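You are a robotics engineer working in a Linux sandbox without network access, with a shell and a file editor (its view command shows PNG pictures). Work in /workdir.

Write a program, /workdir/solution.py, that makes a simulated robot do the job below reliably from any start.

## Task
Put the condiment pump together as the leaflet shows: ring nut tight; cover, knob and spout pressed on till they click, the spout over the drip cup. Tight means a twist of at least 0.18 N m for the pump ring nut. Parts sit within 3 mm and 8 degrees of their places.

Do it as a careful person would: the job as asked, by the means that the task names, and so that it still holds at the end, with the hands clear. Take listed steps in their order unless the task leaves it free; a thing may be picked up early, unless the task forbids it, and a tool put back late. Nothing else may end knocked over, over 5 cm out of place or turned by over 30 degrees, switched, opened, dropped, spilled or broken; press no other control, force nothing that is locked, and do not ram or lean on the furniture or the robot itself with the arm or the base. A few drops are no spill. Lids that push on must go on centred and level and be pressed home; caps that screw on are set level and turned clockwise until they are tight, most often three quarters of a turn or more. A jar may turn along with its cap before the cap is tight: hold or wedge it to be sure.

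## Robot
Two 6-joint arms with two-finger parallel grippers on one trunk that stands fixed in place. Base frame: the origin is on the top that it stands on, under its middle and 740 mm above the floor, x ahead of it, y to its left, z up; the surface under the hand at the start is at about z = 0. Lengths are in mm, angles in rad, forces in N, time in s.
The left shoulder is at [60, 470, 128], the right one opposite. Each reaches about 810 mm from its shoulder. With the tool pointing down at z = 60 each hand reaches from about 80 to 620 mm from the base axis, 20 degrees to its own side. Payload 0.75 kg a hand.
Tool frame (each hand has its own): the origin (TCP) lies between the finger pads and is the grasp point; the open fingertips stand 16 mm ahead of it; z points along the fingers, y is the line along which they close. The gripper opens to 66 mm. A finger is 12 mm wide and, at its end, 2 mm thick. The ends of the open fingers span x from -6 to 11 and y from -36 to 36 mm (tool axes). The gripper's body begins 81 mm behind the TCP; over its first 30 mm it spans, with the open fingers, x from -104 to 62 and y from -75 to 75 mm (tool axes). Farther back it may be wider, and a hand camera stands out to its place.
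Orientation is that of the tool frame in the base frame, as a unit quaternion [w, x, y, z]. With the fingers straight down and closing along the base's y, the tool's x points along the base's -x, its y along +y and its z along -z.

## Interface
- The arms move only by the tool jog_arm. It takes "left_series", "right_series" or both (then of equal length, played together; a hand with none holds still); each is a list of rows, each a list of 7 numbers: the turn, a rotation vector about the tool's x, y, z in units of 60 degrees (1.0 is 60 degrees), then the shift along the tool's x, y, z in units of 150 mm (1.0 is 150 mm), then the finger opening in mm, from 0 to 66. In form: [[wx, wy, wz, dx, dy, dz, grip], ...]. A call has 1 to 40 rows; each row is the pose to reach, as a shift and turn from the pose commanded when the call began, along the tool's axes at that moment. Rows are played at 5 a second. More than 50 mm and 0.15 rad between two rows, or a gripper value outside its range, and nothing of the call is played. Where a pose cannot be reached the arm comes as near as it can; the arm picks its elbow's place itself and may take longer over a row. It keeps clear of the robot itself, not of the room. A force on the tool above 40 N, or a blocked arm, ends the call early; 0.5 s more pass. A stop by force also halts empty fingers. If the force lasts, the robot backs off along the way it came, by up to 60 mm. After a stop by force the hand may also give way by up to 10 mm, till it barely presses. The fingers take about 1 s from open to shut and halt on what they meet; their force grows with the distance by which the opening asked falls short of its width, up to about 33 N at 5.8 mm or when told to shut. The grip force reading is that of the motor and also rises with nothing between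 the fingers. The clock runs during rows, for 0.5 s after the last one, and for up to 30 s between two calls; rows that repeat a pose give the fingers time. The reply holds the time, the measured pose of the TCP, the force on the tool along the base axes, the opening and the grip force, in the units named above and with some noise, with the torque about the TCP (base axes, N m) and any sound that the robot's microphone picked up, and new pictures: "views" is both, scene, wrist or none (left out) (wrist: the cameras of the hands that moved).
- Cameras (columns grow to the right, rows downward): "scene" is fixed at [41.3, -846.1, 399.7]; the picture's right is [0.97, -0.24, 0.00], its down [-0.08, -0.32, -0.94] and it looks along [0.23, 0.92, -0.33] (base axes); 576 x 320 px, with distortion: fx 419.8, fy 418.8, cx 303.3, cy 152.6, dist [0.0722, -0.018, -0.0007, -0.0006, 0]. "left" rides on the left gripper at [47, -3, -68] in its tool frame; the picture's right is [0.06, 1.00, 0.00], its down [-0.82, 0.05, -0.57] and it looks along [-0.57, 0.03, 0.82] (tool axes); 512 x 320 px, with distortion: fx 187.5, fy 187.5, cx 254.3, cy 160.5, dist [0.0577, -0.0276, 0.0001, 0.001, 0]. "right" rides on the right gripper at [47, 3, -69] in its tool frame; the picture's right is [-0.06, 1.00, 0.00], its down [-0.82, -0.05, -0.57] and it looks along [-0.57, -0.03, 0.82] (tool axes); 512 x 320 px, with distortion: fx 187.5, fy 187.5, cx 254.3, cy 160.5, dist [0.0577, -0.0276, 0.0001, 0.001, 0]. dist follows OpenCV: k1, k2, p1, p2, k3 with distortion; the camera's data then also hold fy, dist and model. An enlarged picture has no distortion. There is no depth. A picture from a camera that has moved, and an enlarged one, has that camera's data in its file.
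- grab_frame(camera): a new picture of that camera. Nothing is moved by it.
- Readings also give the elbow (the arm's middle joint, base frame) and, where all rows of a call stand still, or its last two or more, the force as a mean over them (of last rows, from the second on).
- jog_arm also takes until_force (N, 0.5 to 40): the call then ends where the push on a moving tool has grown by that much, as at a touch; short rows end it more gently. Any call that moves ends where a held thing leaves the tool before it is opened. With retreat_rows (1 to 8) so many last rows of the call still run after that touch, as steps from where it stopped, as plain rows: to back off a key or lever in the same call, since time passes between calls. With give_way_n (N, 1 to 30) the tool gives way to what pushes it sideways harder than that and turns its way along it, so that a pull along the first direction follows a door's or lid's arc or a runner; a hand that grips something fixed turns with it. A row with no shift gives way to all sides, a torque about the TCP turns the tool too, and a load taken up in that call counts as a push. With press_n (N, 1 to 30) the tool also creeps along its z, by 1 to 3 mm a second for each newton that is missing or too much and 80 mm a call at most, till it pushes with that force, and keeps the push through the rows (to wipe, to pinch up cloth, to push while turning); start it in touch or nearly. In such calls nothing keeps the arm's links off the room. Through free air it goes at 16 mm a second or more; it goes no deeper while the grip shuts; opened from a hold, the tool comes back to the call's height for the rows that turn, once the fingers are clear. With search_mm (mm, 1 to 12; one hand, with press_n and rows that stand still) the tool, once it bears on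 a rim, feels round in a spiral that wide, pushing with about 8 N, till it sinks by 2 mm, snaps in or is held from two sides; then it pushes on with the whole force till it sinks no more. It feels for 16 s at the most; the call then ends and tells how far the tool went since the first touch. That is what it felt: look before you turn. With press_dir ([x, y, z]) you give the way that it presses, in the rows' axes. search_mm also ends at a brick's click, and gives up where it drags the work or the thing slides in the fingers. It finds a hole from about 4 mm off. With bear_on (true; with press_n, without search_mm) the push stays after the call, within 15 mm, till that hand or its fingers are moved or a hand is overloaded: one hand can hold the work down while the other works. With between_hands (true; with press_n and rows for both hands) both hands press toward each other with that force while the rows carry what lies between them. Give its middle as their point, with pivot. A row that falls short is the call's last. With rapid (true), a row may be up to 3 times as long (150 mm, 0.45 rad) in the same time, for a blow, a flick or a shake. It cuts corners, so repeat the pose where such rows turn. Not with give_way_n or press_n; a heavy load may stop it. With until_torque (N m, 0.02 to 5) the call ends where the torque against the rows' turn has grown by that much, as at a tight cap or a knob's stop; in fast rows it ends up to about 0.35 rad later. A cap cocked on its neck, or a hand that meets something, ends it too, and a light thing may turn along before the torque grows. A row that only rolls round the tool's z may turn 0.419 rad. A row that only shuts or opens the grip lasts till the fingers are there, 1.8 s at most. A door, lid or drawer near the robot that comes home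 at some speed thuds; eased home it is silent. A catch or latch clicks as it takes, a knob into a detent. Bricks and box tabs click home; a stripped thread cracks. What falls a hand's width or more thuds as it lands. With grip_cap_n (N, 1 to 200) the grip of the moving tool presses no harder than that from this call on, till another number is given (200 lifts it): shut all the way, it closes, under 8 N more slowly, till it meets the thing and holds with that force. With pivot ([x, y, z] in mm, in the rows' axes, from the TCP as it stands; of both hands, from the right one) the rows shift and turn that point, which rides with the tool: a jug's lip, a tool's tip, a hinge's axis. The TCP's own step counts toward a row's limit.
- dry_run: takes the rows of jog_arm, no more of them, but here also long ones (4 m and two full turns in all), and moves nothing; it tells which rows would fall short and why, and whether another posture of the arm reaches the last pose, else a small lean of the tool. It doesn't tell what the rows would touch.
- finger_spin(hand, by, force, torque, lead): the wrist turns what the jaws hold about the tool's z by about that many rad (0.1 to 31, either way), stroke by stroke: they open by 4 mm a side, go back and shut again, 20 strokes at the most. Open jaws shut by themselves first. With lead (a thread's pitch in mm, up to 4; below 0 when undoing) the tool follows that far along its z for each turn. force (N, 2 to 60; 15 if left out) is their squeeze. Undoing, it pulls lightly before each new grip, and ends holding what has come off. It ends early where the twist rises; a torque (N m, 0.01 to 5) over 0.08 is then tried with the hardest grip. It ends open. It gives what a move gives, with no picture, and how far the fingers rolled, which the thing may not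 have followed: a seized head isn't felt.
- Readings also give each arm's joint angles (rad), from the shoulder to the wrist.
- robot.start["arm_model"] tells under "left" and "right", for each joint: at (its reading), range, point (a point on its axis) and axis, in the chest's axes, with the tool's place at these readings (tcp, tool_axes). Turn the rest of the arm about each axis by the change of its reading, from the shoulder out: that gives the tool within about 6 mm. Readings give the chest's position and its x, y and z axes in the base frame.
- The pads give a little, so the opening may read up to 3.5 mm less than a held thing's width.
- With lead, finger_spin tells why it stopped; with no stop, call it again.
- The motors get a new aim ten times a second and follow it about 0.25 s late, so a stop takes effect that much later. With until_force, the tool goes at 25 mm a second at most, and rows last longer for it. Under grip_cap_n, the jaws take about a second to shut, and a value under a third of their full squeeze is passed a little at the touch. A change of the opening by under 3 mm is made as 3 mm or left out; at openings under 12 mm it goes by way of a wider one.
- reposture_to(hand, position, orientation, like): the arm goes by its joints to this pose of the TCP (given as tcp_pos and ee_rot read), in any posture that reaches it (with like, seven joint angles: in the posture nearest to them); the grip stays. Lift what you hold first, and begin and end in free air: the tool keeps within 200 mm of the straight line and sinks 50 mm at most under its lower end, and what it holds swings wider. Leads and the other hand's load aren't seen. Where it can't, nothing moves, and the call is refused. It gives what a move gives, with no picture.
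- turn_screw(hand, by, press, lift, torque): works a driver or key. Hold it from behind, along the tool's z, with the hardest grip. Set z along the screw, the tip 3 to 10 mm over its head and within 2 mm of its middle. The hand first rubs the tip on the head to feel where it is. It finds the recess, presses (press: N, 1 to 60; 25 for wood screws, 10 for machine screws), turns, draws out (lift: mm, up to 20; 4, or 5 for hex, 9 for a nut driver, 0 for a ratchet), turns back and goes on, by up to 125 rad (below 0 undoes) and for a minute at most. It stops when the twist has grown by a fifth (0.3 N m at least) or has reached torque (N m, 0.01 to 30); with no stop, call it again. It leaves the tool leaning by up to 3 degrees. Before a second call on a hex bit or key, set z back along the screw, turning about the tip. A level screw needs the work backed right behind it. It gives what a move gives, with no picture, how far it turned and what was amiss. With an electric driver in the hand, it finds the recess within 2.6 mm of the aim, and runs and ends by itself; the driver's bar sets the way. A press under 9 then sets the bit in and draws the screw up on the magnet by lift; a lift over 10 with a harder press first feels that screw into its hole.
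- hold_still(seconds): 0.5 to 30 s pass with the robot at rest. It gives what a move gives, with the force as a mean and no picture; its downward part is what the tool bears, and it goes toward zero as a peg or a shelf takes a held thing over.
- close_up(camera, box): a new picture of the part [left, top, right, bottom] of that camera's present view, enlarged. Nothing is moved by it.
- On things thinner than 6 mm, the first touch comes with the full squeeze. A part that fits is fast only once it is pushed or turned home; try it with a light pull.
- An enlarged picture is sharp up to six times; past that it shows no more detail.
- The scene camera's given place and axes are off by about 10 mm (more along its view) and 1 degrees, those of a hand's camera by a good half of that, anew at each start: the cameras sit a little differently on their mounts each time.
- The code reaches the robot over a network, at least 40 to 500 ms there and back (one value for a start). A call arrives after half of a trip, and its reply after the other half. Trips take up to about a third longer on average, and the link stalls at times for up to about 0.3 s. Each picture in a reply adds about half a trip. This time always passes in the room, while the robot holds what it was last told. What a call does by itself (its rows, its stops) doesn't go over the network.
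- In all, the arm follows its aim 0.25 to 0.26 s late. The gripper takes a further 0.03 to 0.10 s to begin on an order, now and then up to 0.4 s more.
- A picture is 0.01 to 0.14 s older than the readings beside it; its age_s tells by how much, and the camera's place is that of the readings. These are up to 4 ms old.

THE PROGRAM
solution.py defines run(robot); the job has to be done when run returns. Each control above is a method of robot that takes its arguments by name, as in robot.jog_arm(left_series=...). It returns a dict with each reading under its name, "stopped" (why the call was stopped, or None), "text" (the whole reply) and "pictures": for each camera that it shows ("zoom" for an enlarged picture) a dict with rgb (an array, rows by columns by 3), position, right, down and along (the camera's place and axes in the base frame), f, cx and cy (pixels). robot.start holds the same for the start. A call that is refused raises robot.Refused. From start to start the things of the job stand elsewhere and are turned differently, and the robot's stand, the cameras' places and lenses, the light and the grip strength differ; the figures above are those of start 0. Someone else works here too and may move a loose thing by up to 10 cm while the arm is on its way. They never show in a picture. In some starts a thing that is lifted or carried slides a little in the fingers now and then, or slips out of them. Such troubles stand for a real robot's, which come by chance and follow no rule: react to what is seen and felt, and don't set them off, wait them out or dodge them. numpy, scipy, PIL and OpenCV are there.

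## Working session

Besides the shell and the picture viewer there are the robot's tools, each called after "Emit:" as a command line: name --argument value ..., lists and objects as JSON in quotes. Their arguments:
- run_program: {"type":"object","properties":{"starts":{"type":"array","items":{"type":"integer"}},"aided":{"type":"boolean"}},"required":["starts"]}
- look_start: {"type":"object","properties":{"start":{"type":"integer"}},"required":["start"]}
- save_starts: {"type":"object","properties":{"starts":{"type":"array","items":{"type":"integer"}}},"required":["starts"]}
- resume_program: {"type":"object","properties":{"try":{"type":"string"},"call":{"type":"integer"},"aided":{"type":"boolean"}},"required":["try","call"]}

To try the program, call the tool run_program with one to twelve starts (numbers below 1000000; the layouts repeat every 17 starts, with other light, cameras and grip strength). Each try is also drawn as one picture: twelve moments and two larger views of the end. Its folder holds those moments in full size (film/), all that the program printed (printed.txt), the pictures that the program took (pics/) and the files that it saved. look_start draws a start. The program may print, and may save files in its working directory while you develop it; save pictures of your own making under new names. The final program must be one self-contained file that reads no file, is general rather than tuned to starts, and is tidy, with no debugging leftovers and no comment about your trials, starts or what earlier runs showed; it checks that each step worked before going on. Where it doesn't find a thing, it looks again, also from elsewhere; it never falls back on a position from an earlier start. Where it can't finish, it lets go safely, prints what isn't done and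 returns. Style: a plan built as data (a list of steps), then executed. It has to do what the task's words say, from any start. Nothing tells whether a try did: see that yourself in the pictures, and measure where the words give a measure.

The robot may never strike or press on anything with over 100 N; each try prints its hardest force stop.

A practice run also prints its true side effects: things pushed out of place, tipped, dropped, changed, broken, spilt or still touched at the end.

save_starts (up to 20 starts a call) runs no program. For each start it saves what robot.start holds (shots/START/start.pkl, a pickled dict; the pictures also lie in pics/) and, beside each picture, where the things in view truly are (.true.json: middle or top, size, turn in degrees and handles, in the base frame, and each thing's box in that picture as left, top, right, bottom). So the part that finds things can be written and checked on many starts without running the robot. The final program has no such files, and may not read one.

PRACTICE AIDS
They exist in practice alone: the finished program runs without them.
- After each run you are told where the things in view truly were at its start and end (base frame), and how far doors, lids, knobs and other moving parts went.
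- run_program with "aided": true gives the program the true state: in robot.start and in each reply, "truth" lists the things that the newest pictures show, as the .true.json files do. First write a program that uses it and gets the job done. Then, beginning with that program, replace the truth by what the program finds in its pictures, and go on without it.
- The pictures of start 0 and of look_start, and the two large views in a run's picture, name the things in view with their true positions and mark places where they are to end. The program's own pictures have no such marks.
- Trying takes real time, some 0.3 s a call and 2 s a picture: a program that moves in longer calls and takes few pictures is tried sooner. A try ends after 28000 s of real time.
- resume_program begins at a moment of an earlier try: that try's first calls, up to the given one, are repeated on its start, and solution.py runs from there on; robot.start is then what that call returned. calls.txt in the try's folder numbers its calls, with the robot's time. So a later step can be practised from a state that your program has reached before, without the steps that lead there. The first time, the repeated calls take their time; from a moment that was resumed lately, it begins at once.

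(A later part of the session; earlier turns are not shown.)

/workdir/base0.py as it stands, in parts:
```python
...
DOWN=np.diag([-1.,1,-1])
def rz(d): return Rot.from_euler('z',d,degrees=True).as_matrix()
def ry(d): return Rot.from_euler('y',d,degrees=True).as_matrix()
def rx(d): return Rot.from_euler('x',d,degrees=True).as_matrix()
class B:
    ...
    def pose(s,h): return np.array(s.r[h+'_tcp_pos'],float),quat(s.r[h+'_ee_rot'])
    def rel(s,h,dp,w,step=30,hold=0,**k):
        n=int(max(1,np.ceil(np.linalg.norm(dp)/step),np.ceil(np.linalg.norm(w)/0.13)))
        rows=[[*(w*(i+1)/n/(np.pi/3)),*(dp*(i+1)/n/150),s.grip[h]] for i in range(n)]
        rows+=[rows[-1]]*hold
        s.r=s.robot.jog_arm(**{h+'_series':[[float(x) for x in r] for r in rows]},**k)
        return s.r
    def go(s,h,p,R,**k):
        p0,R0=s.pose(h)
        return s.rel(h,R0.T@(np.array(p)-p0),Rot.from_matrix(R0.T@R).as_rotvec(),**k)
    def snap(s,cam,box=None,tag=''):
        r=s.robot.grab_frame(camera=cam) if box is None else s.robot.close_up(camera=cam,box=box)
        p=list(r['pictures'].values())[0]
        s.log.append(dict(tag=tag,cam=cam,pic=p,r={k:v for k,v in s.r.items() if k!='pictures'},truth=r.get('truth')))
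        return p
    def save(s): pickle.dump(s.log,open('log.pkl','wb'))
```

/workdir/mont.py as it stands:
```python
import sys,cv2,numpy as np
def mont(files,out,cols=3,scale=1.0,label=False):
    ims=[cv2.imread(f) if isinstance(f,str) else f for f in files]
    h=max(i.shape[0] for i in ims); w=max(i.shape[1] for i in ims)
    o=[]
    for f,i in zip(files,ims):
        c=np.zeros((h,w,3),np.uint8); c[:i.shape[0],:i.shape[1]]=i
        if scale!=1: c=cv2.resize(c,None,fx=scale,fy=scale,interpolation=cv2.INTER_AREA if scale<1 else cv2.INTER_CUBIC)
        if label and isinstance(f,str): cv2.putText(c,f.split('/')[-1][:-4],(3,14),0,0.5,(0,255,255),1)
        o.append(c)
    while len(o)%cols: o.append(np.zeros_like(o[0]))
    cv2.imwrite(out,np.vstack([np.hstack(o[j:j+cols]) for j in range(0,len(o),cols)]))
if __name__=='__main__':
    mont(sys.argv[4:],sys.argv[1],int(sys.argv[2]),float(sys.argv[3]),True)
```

```bash
cd /workdir; cat base0.py > solution.py; cat >> solution.py <<'EOF'
import json,os
def run(robot):
    b=B(robot)
    n=int(os.getcwd().split('start')[-1])
    for t in json.load(open(f'/workdir/shots/{n}/pics/000_scene.true.json'))['things']:
        if 'tray' in t['name'] or 'leaflet' in t['name']: continue
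        x0,y0,x1,y1=t['box']; cx,cy=(x0+x1)/2,(y0+y1)/2
        w=max(90,(x1-x0)*1.1,(y1-y0)*1.1*1.8); h=w/1.8
        cx=np.clip(cx,w/2,576-w/2); cy=np.clip(cy,h/2,320-h/2)
        p=b.snap('scene',[int(cx-w/2),int(cy-h/2),int(cx+w/2),int(cy+h/2)],t['name'].split()[-1])
        cv2.imwrite(t['name'].split()[-1]+'.png',p['rgb'][:,:,::-1])
    b.save()
EOF
```

```text
(no output)
```

Emit:
run_program --starts '[11,5,4]'

```text
start 11: the program ran to its end; ended at 2 s after 10 calls; force stops 0; side effects: none; picture: runs/005_start11/film.png
truly, at the start (base frame, mm): pump jar middle [331.0, 58.0, 56.0], turned -99.0 degrees; pump barrel middle [358.0, 394.0, 62.0], turned -67.0 degrees; pump spring middle [441.0, 400.0, 32.0], turned 179.0 degrees; pump plunger middle [382.0, -220.0, 49.0], turned 90.0 degrees; portion collar middle [434.0, -336.0, 12.0], turned -176.0 degrees; drip cup middle [443.0, -271.0, 19.0], turned -82.0 degrees; pump cover middle [251.0, 264.0, 20.0], turned -113.0 degrees; pump ring nut middle [235.0, -185.0, 17.0], turned -148.0 degrees; pump knob middle [214.0, -292.0, 18.0], turned 54.0 degrees; pump spout middle [344.0, -369.0, 30.0], turned -110.0 degrees; condiment pump leaflet middle [597.0, 10.0, 133.0], turned -90.0 degrees; green drying tray middle [327.0, -295.0, 8.0], turned -90.0 degrees; blue drying tray middle [327.0, 315.0, 15.0], turned -90.0 degrees
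truly, at the end (base frame, mm): pump jar middle [331.0, 58.0, 56.0], turned -99.0 degrees; pump barrel middle [358.0, 394.0, 62.0], turned -67.0 degrees; pump spring middle [441.0, 400.0, 32.0], turned 179.0 degrees; pump plunger middle [382.0, -220.0, 49.0], turned 90.0 degrees; portion collar middle [434.0, -336.0, 12.0], turned -176.0 degrees; drip cup middle [443.0, -271.0, 19.0], turned -82.0 degrees; pump cover middle [251.0, 264.0, 20.0], turned -113.0 degrees; pump ring nut middle [235.0, -185.0, 17.0], turned -148.0 degrees; pump knob middle [214.0, -292.0, 18.0], turned 54.0 degrees; pump spout middle [344.0, -369.0, 30.0], turned -110.0 degrees; condiment pump leaflet middle [597.0, 10.0, 133.0], turned -90.0 degrees; green drying tray middle [327.0, -295.0, 8.0], turned -90.0 degrees; blue drying tray middle [327.0, 315.0, 15.0], turned -90.0 degrees

start 5: the program crashed; ended at 2 s after 9 calls; force stops 0; side effects: none; picture: runs/005_start5/film.png
truly, at the start (base frame, mm): pump jar middle [355.0, 7.0, 56.0], turned -120.0 degrees; pump barrel middle [446.0, 312.0, 62.0], turned -113.0 degrees; valve ball middle [234.0, 441.0, 11.0], turned -104.0 degrees; pump spring middle [293.0, 418.0, 32.0], turned -149.0 degrees; pump plunger middle [382.0, -220.0, 49.0], turned 90.0 degrees; portion collar middle [437.0, -346.0, 12.0], turned -148.0 degrees; drip cup middle [333.0, -295.0, 19.0], turned 140.0 degrees; pump cover middle [262.0, 263.0, 20.0], turned 20.0 degrees; pump ring nut middle [270.0, -202.0, 17.0], turned 75.0 degrees; pump knob middle [218.0, -278.0, 18.0], turned 76.0 degrees; pump spout middle [344.0, -369.0, 30.0], turned -110.0 degrees; green drying tray middle [327.0, -295.0, 8.0], turned -90.0 degrees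; condiment pump leaflet middle [597.0, 10.0, 133.0], turned -90.0 degrees; blue drying tray middle [327.0, 315.0, 15.0], turned -90.0 degrees
truly, at the end (base frame, mm): pump jar middle [355.0, 7.0, 56.0], turned -120.0 degrees; pump barrel middle [446.0, 312.0, 62.0], turned -113.0 degrees; valve ball middle [234.0, 441.0, 11.0], turned -104.0 degrees; pump spring middle [293.0, 418.0, 32.0], turned -149.0 degrees; pump plunger middle [382.0, -220.0, 49.0], turned 90.0 degrees; portion collar middle [437.0, -346.0, 12.0], turned -148.0 degrees; drip cup middle [333.0, -295.0, 19.0], turned 140.0 degrees; pump cover middle [262.0, 263.0, 20.0], turned 20.0 degrees; pump ring nut middle [270.0, -202.0, 17.0], turned 75.0 degrees; pump knob middle [218.0, -278.0, 18.0], turned 76.0 degrees; pump spout middle [344.0, -369.0, 30.0], turned -110.0 degrees; green drying tray middle [327.0, -295.0, 8.0], turned -90.0 degrees; condiment pump leaflet middle [597.0, 10.0, 133.0], turned -90.0 degrees; blue drying tray middle [327.0, 315.0, 15.0], turned -90.0 degrees
Traceback (most recent call last):
  File "solution.py", line 33, in run
    x0,y0,x1,y1=t['box']; cx,cy=(x0+x1)/2,(y0+y1)/2
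                ~^^^^^^^
KeyError: 'box'

start 4: the program crashed; ended at 0 s after 2 calls; force stops 0; side effects: none; picture: runs/005_start4/film.png
truly, at the start (base frame, mm): pump jar middle [337.0, -45.0, 56.0], turned -79.0 degrees; pump barrel middle [451.0, 316.0, 62.0], turned 5.0 degrees; valve ball middle [204.0, 390.0, 11.0], turned -145.0 degrees; pump spring middle [287.0, 435.0, 32.0], turned 30.0 degrees; pump plunger middle [382.0, -220.0, 49.0], turned 90.0 degrees; portion collar middle [294.0, -261.0, 12.0], turned -153.0 degrees; drip cup middle [447.0, -402.0, 19.0], turned -31.0 degrees; pump cover middle [219.0, 290.0, 20.0], turned -90.0 degrees; pump ring nut middle [240.0, -196.0, 17.0], turned -48.0 degrees; pump knob middle [207.0, -327.0, 18.0], turned -2.0 degrees; pump spout middle [344.0, -369.0, 30.0], turned -110.0 degrees; condiment pump leaflet middle [597.0, 10.0, 133.0], turned -90.0 degrees; green drying tray middle [327.0, -295.0, 8.0], turned -90.0 degrees; blue drying tray middle [327.0, 315.0, 15.0], turned -90.0 degrees
truly, at the end (base frame, mm): pump jar middle [337.0, -45.0, 56.0], turned -79.0 degrees; pump barrel middle [451.0, 316.0, 62.0], turned 5.0 degrees; valve ball middle [204.0, 390.0, 11.0], turned -145.0 degrees; pump spring middle [287.0, 435.0, 32.0], turned 30.0 degrees; pump plunger middle [382.0, -220.0, 49.0], turned 90.0 degrees; portion collar middle [294.0, -261.0, 12.0], turned -153.0 degrees; drip cup middle [447.0, -402.0, 19.0], turned -31.0 degrees; pump cover middle [219.0, 290.0, 20.0], turned -90.0 degrees; pump ring nut middle [240.0, -196.0, 17.0], turned -48.0 degrees; pump knob middle [207.0, -327.0, 18.0], turned -2.0 degrees; pump spout middle [344.0, -369.0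, 30.0], turned -110.0 degrees; condiment pump leaflet middle [597.0, 10.0, 133.0], turned -90.0 degrees; green drying tray middle [327.0, -295.0, 8.0], turned -90.0 degrees; blue drying tray middle [327.0, 315.0, 15.0], turned -90.0 degrees
Traceback (most recent call last):
  File "solution.py", line 33, in run
    x0,y0,x1,y1=t['box']; cx,cy=(x0+x1)/2,(y0+y1)/2
                ~^^^^^^^
KeyError: 'box'
```

```bash
cd /workdir; A=runs/005_start11; B=runs/005_start5; C=runs/005_start4; python3 mont.py v/a.png 3 1 $A/{plunger,collar,cup,nut,knob,spout,jar}.png $B/{barrel,spring,ball,cover,jar}.png $C/{barrel,spout,knob}.png
```

```text
[ WARN:0@0.052] global loadsave.cpp:275 findDecoder imread_('runs/005_start4/spout.png'): can't open/read file: check file path/integrity
[ WARN:0@0.052] global loadsave.cpp:275 findDecoder imread_('runs/005_start4/knob.png'): can't open/read file: check file path/integrity
Traceback (most recent call last):
  File "/workdir/mont.py", line 14, in <module>
    mont(sys.argv[4:],sys.argv[1],int(sys.argv[2]),float(sys.argv[3]),True)
    ~~~~^^^^^^^^^^^^^^^^^^^^^^^^^^^^^^^^^^^^^^^^^^^^^^^^^^^^^^^^^^^^^^^^^^^
  File "/workdir/mont.py", line 4, in mont
    h=max(i.shape[0] for i in ims); w=max(i.shape[1] for i in ims)
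  File "/workdir/mont.py", line 4, in <genexpr>
    h=max(i.shape[0] for i in ims); w=max(i.shape[1] for i in ims)
          ^^^^^^^
AttributeError: 'NoneType' object has no attribute 'shape'
```

View /workdir/v/a.png

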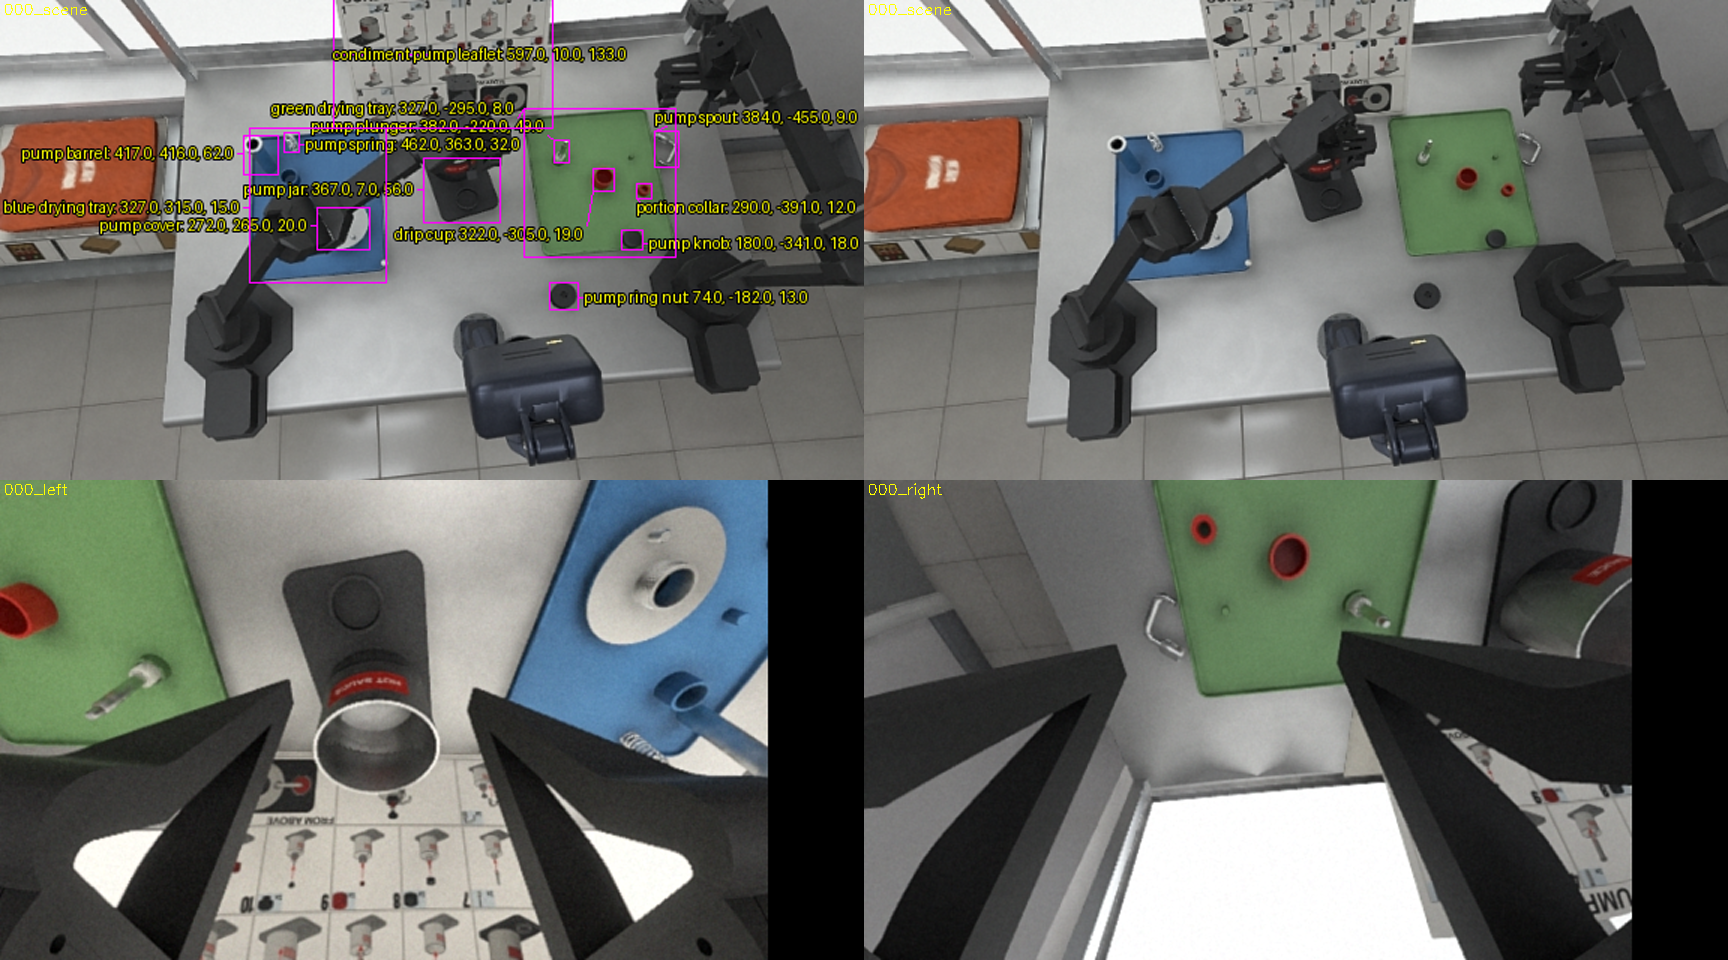

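```bash
cd /workdir; A=runs/005_start11; B=runs/005_start5; C=runs/005_start4; python3 mont.py v/a.png 3 1 $A/{plunger,collar,cup,nut,knob,spout,jar}.png $B/{barrel,spring,ball,cover}.png $C/barrel.png && echo ok
```

```text
ok
```

View /workdir/v/a.png

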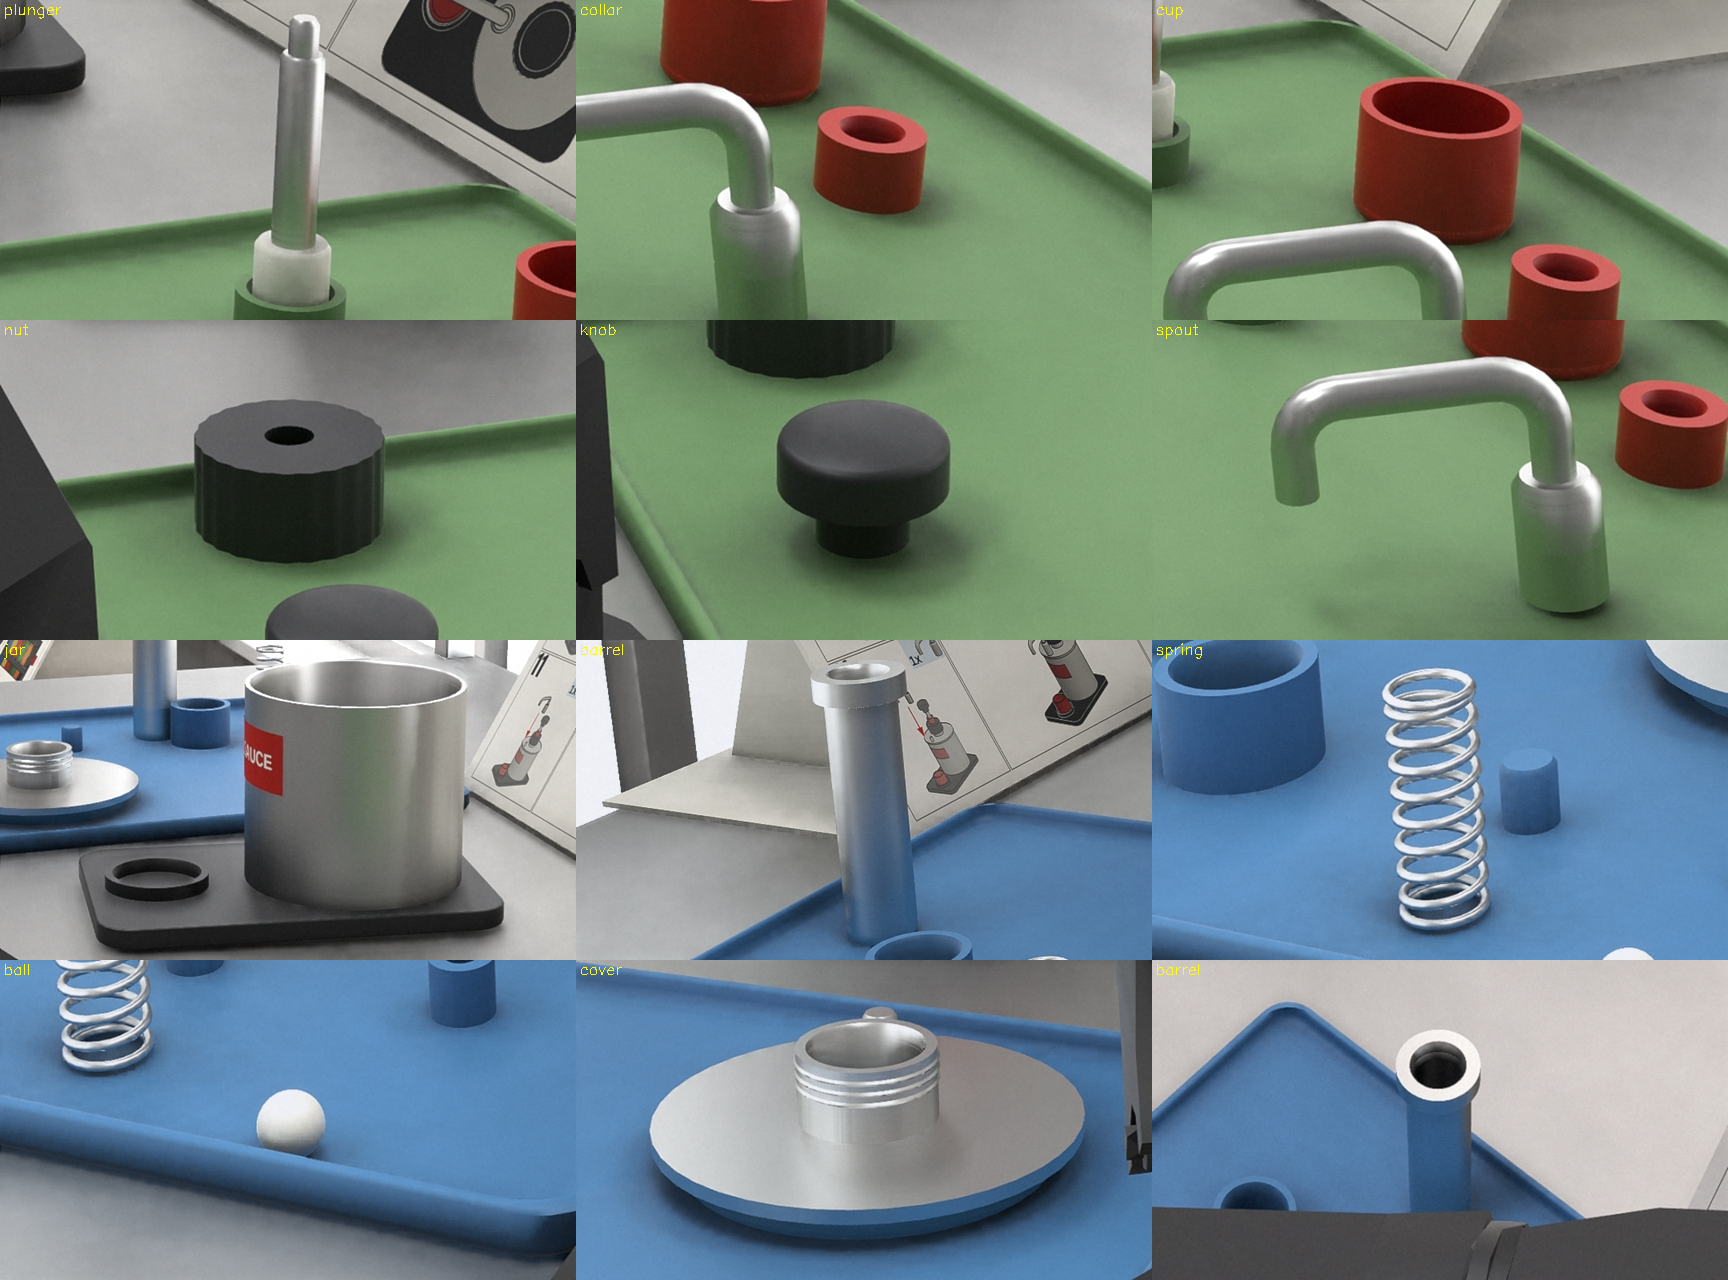

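```bash
cd /workdir; cat base0.py > solution.py; cat >> solution.py <<'EOF'
def proj(p,X):
    d=np.array(X)-p['position']; z=d@p['along']
    return np.array([p['cx']+p['f']*(d@p['right'])/z,p['cy']+p['f']*(d@p['down'])/z]),z
def run(robot):
    b=B(robot); rng=np.random.default_rng(1)
    T={t['name'].split()[-1]:t for t in robot.start['truth']}
    pickle.dump(robot.start,open('start.pkl','wb'))
    home={'left':[300,330,260],'right':[300,-330,260]}
    for h in home: b.go(h,home[h],DOWN)
    for h,s,names in (('left',1,['barrel','cover','spring','jar']),('right',-1,['cup','nut','collar','knob','plunger','spout','jar'])):
        for i in range(26):
            p=np.array([rng.uniform(170,380),s*rng.uniform(0,400),rng.uniform(165,260)])
            if h=='right' and p[1]<-120: p[2]-=40
            aim=np.array([360,s*240,0])-p
            yaw=np.degrees(np.arctan2(aim[1],aim[0]))+rng.uniform(-25,25)
            rad=np.degrees(np.arctan2(p[1]-s*470,p[0]-60))
            yaw=rad+np.clip((yaw-rad+180)%360-180,-150,150)
            R=rz(yaw)@DOWN@ry(rng.uniform(-15,8))@rx(rng.uniform(-10,10))
            p0,R0=b.pose(h)
            y0=np.degrees(np.arctan2(-R0[1,0],-R0[0,0])); r0=np.degrees(np.arctan2(p0[1]-s*470,p0[0]-60)); y0=r0+(y0-r0+180)%360-180
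            b.go(h,(p0+p)/2+[0,0,20],rz((y0+yaw)/2)@DOWN)
            b.go(h,p,R,hold=2)
            w=b.snap(h,None,'wide')
            k=0
            for n in rng.permutation(names):
                if n not in T: continue
                u,z=proj(w,T[n]['centre'])
                if z<50 or not(20<u[0]<492 and 5<u[1]<300): continue
                if u[1]>125 and abs(u[0]-254)>50+(u[1]-125)*0.4: continue
                hh=min(150,max(T[n]['size'])*187/z*0.6+22); ww=hh*1.6
                c=[np.clip(u[0],ww,512-ww),np.clip(u[1],hh,320-hh)]
                b.snap(h,[int(c[0]-ww),int(c[1]-hh),int(c[0]+ww),int(c[1]+hh)],n); k+=1
                if k==3: break
        p0,R0=b.pose(h)
        y0=np.degrees(np.arctan2(-R0[1,0],-R0[0,0])); r0=np.degrees(np.arctan2(p0[1]-s*470,p0[0]-60)); y0=r0+(y0-r0+180)%360-180
        b.go(h,(p0+home[h])/2,rz(y0/2)@DOWN)
        b.go(h,home[h],DOWN)
        for g in (66,50,37,25,14,0):
            b.grip[h]=g; b.rel(h,np.zeros(3),np.zeros(3),hold=2); b.snap(h,None,'fingers'); b.snap(h,[154,80,354,205],'fingerz')
        b.grip[h]=66; b.rel(h,np.zeros(3),np.zeros(3))
    b.save()
EOF
```

```text
(no output)
```

Emit:
run_program --starts '[5,13,4]' --aided true

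```text
start 5: the program ran to its end; ended at 269 s after 347 calls; force stops 0; side effects: none; picture: runs/006_start5/film.png
truly, at the start (base frame, mm): pump jar middle [355.0, 7.0, 56.0], turned -120.0 degrees; pump barrel middle [446.0, 312.0, 62.0], turned -113.0 degrees; valve ball middle [234.0, 441.0, 11.0], turned -104.0 degrees; pump spring middle [293.0, 418.0, 32.0], turned -149.0 degrees; pump plunger middle [382.0, -220.0, 49.0], turned 90.0 degrees; portion collar middle [437.0, -346.0, 12.0], turned -148.0 degrees; drip cup middle [333.0, -295.0, 19.0], turned 140.0 degrees; pump cover middle [262.0, 263.0, 20.0], turned 20.0 degrees; pump ring nut middle [270.0, -202.0, 17.0], turned 75.0 degrees; pump knob middle [218.0, -278.0, 18.0], turned 76.0 degrees; pump spout middle [344.0, -369.0, 30.0], turned -110.0 degrees; green drying tray middle [327.0, -295.0, 8.0], turned -90.0 degrees; condiment pump leaflet middle [597.0, 10.0, 133.0], turned -90.0 degrees; blue drying tray middle [327.0, 315.0, 15.0], turned -90.0 degrees
truly, at the end (base frame, mm): pump jar middle [355.0, 7.0, 56.0], turned -120.0 degrees; pump barrel middle [446.0, 312.0, 62.0], turned -113.0 degrees; valve ball middle [234.0, 441.0, 11.0], turned -104.0 degrees; pump spring middle [293.0, 418.0, 32.0], turned -149.0 degrees; pump plunger middle [382.0, -220.0, 49.0], turned 90.0 degrees; portion collar middle [437.0, -346.0, 12.0], turned -148.0 degrees; drip cup middle [333.0, -295.0, 19.0], turned 140.0 degrees; pump cover middle [262.0, 263.0, 20.0], turned 20.0 degrees; pump ring nut middle [270.0, -202.0, 17.0], turned 75.0 degrees; pump knob middle [218.0, -278.0, 18.0], turned 76.0 degrees; pump spout middle [344.0, -369.0, 30.0], turned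 -110.0 degrees; blue drying tray middle [327.0, 315.0, 15.0], turned -90.0 degrees; green drying tray middle [327.0, -295.0, 8.0], turned -90.0 degrees

start 13: the program ran to its end; ended at 258 s after 347 calls; force stops 0; side effects: none; picture: runs/006_start13/film.png
truly, at the start (base frame, mm): pump jar middle [292.0, 28.0, 56.0], turned -77.0 degrees; pump barrel middle [424.0, 415.0, 62.0], turned 112.0 degrees; valve ball middle [246.0, 444.0, 11.0], turned 69.0 degrees; pump spring middle [405.0, 320.0, 32.0], turned -96.0 degrees; pump plunger middle [382.0, -220.0, 49.0], turned 90.0 degrees; portion collar middle [278.0, -379.0, 12.0], turned 19.0 degrees; drip cup middle [374.0, -314.0, 19.0], turned 177.0 degrees; pump cover middle [232.0, 269.0, 20.0], turned 178.0 degrees; pump ring nut middle [236.0, -205.0, 17.0], turned 3.0 degrees; pump knob middle [224.0, -278.0, 18.0], turned -2.0 degrees; pump spout middle [344.0, -369.0, 30.0], turned -110.0 degrees; green drying tray middle [327.0, -295.0, 8.0], turned -90.0 degrees; condiment pump leaflet middle [597.0, 10.0, 133.0], turned -90.0 degrees; blue drying tray middle [327.0, 315.0, 15.0], turned -90.0 degrees
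truly, at the end (base frame, mm): pump jar middle [292.0, 28.0, 56.0], turned -77.0 degrees; pump barrel middle [424.0, 415.0, 62.0], turned 112.0 degrees; valve ball middle [246.0, 444.0, 11.0], turned 69.0 degrees; pump spring middle [405.0, 320.0, 32.0], turned -96.0 degrees; pump plunger middle [382.0, -220.0, 49.0], turned 90.0 degrees; portion collar middle [278.0, -379.0, 12.0], turned 19.0 degrees; drip cup middle [374.0, -314.0, 19.0], turned 177.0 degrees; pump cover middle [232.0, 269.0, 20.0], turned 178.0 degrees; pump ring nut middle [236.0, -205.0, 17.0], turned 3.0 degrees; pump knob middle [224.0, -278.0, 18.0], turned -2.0 degrees; pump spout middle [344.0, -369.0, 30.0], turned -110.0 degrees; blue drying tray middle [327.0, 315.0, 15.0], turned -90.0 degrees; green drying tray middle [327.0, -295.0, 8.0], turned -90.0 degrees

start 4: the program ran to its end; ended at 240 s after 341 calls; force stops 0; side effects: none; picture: runs/006_start4/film.png
truly, at the start (base frame, mm): pump jar middle [337.0, -45.0, 56.0], turned -79.0 degrees; pump barrel middle [451.0, 316.0, 62.0], turned 5.0 degrees; valve ball middle [204.0, 390.0, 11.0], turned -145.0 degrees; pump spring middle [287.0, 435.0, 32.0], turned 30.0 degrees; pump plunger middle [382.0, -220.0, 49.0], turned 90.0 degrees; portion collar middle [294.0, -261.0, 12.0], turned -153.0 degrees; drip cup middle [447.0, -402.0, 19.0], turned -31.0 degrees; pump cover middle [219.0, 290.0, 20.0], turned -90.0 degrees; pump ring nut middle [240.0, -196.0, 17.0], turned -48.0 degrees; pump knob middle [207.0, -327.0, 18.0], turned -2.0 degrees; pump spout middle [344.0, -369.0, 30.0], turned -110.0 degrees; condiment pump leaflet middle [597.0, 10.0, 133.0], turned -90.0 degrees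; green drying tray middle [327.0, -295.0, 8.0], turned -90.0 degrees; blue drying tray middle [327.0, 315.0, 15.0], turned -90.0 degrees
truly, at the end (base frame, mm): pump jar middle [337.0, -45.0, 56.0], turned -79.0 degrees; pump barrel middle [451.0, 316.0, 62.0], turned 5.0 degrees; valve ball middle [204.0, 390.0, 11.0], turned -145.0 degrees; pump spring middle [287.0, 435.0, 32.0], turned 30.0 degrees; pump plunger middle [382.0, -220.0, 49.0], turned 90.0 degrees; portion collar middle [294.0, -261.0, 12.0], turned -153.0 degrees; drip cup middle [447.0, -402.0, 19.0], turned -31.0 degrees; pump cover middle [219.0, 290.0, 20.0], turned -90.0 degrees; pump ring nut middle [240.0, -196.0, 17.0], turned -48.0 degrees; pump knob middle [207.0, -327.0, 18.0], turned -2.0 degrees; pump spout middle [344.0, -369.0, 30.0], turned -110.0 degrees; blue drying tray middle [327.0, 315.0, 15.0], turned -90.0 degrees; green drying tray middle [327.0, -295.0, 8.0], turned -90.0 degrees
```

```bash
cd /workdir; python3 -c "
import pickle,mont
L=pickle.load(open('runs/006_start5/log.pkl','rb')); print(len(L))
w=[l for l in L if l['tag']=='wide']
f=[l for l in L if l['tag'].startswith('finger')]
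mont.mont([l['pic']['rgb'][:,:,::-1] for l in w[:3]+w[26:29]+[f[1],f[5],f[11]]],'v/a.png',3)
print([l['r']['left_finger_gap'] for l in f[:12:2]])
"; df -h /workdir | tail -1
```

```text
223
[66.0, 49.9, 37.0, 25.1, 14.1, 0.0]
/dev/vda        252G  1.9G   80G   3% /
```

View /workdir/v/a.png

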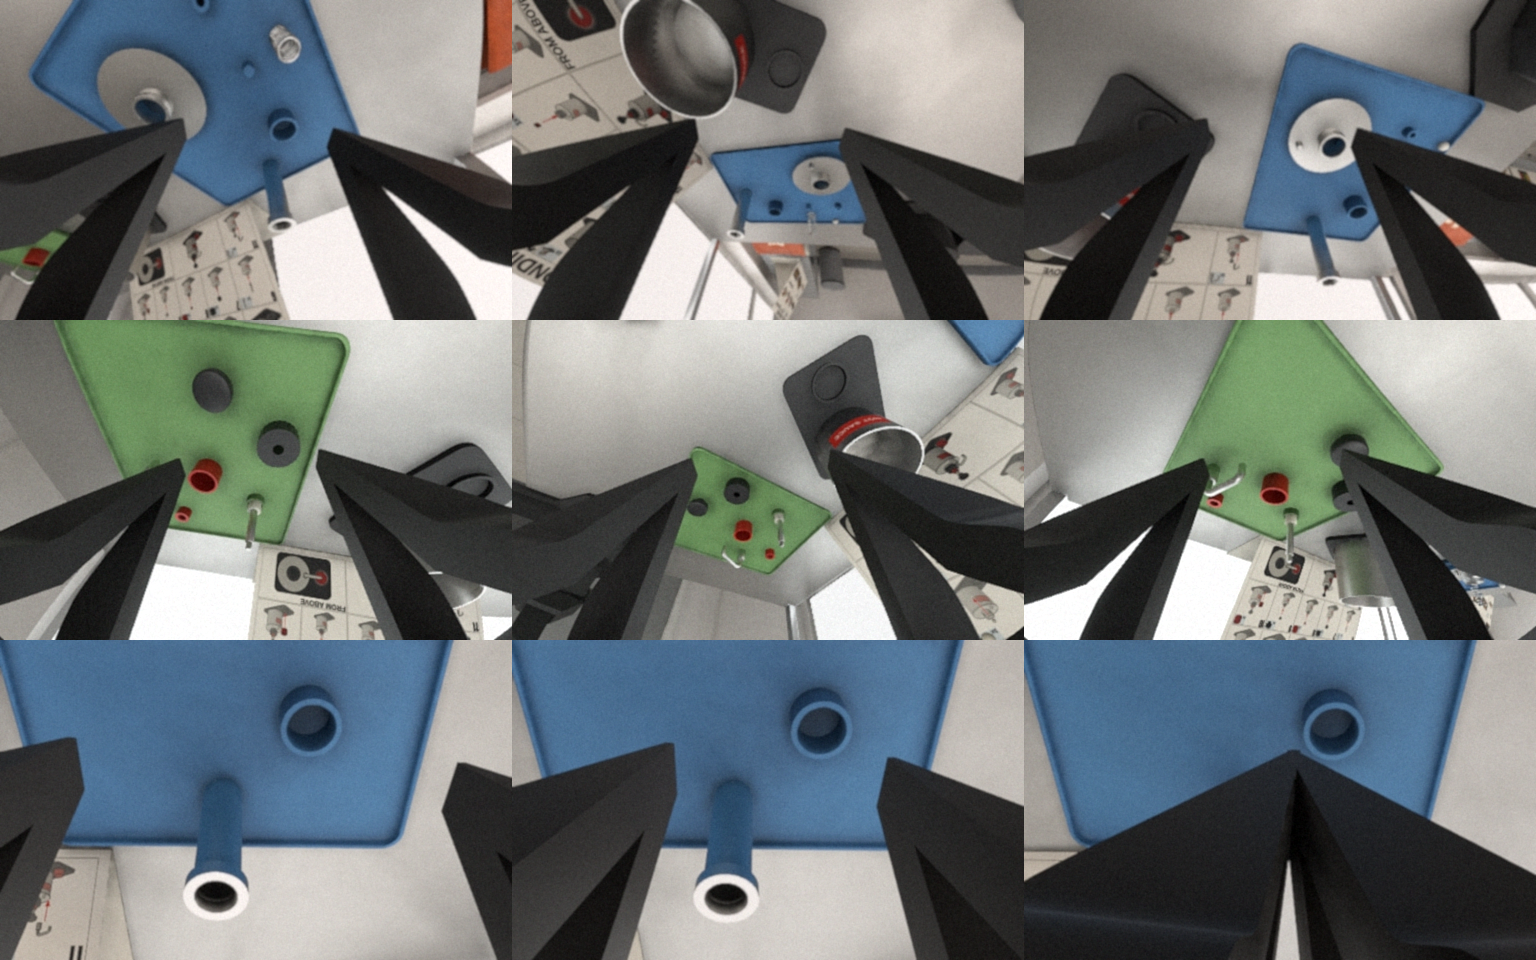

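```bash
cd /workdir
cat > rect.py <<'EOF'
import pickle,json,numpy as np,cv2,mont
def rect(p,c,w,h,s=6,z0=-6):
    e=p['position']-c; e[2]=0; e/=np.linalg.norm(e); t=np.array([-e[1],e[0],0])
    U,Z=np.meshgrid(np.arange(-w,w,1/s),np.arange(h,z0,-1/s))
    X=c+U[...,None]*t+Z[...,None]*np.array([0,0,1.])-p['position']
    z=X@p['along']; u=p['cx']+p['f']*(X@p['right'])/z; v=p['cy']+p['f']*(X@p['down'])/z
    im=cv2.remap(np.ascontiguousarray(p['rgb'][:,:,::-1]),u.astype('f4'),v.astype('f4'),cv2.INTER_CUBIC)
    for k in range(0,h,10):
        y=int((h-k)*s); cv2.line(im,(0,y),(12,y),(0,255,255),1)
    return im
L=pickle.load(open('runs/005_start11/log.pkl','rb'))
T={t['name'].split()[-1]:t for t in json.load(open('shots/11/pics/000_scene.true.json'))['things']}
o=[]
for l in L:
    n=l['tag']
    if n in('plunger','spout','knob','barrel','cover'):
        c=np.array(T[n]['centre']); c[2]=4
        w={'plunger':25,'spout':50,'knob':32,'barrel':35,'cover':70}[n]
        o.append(rect(l['pic'],c,w,130,4,-20))
cv2.imwrite('v/a.png',np.hstack(o))
EOF
python3 rect.py
```

```text
(no output)
```

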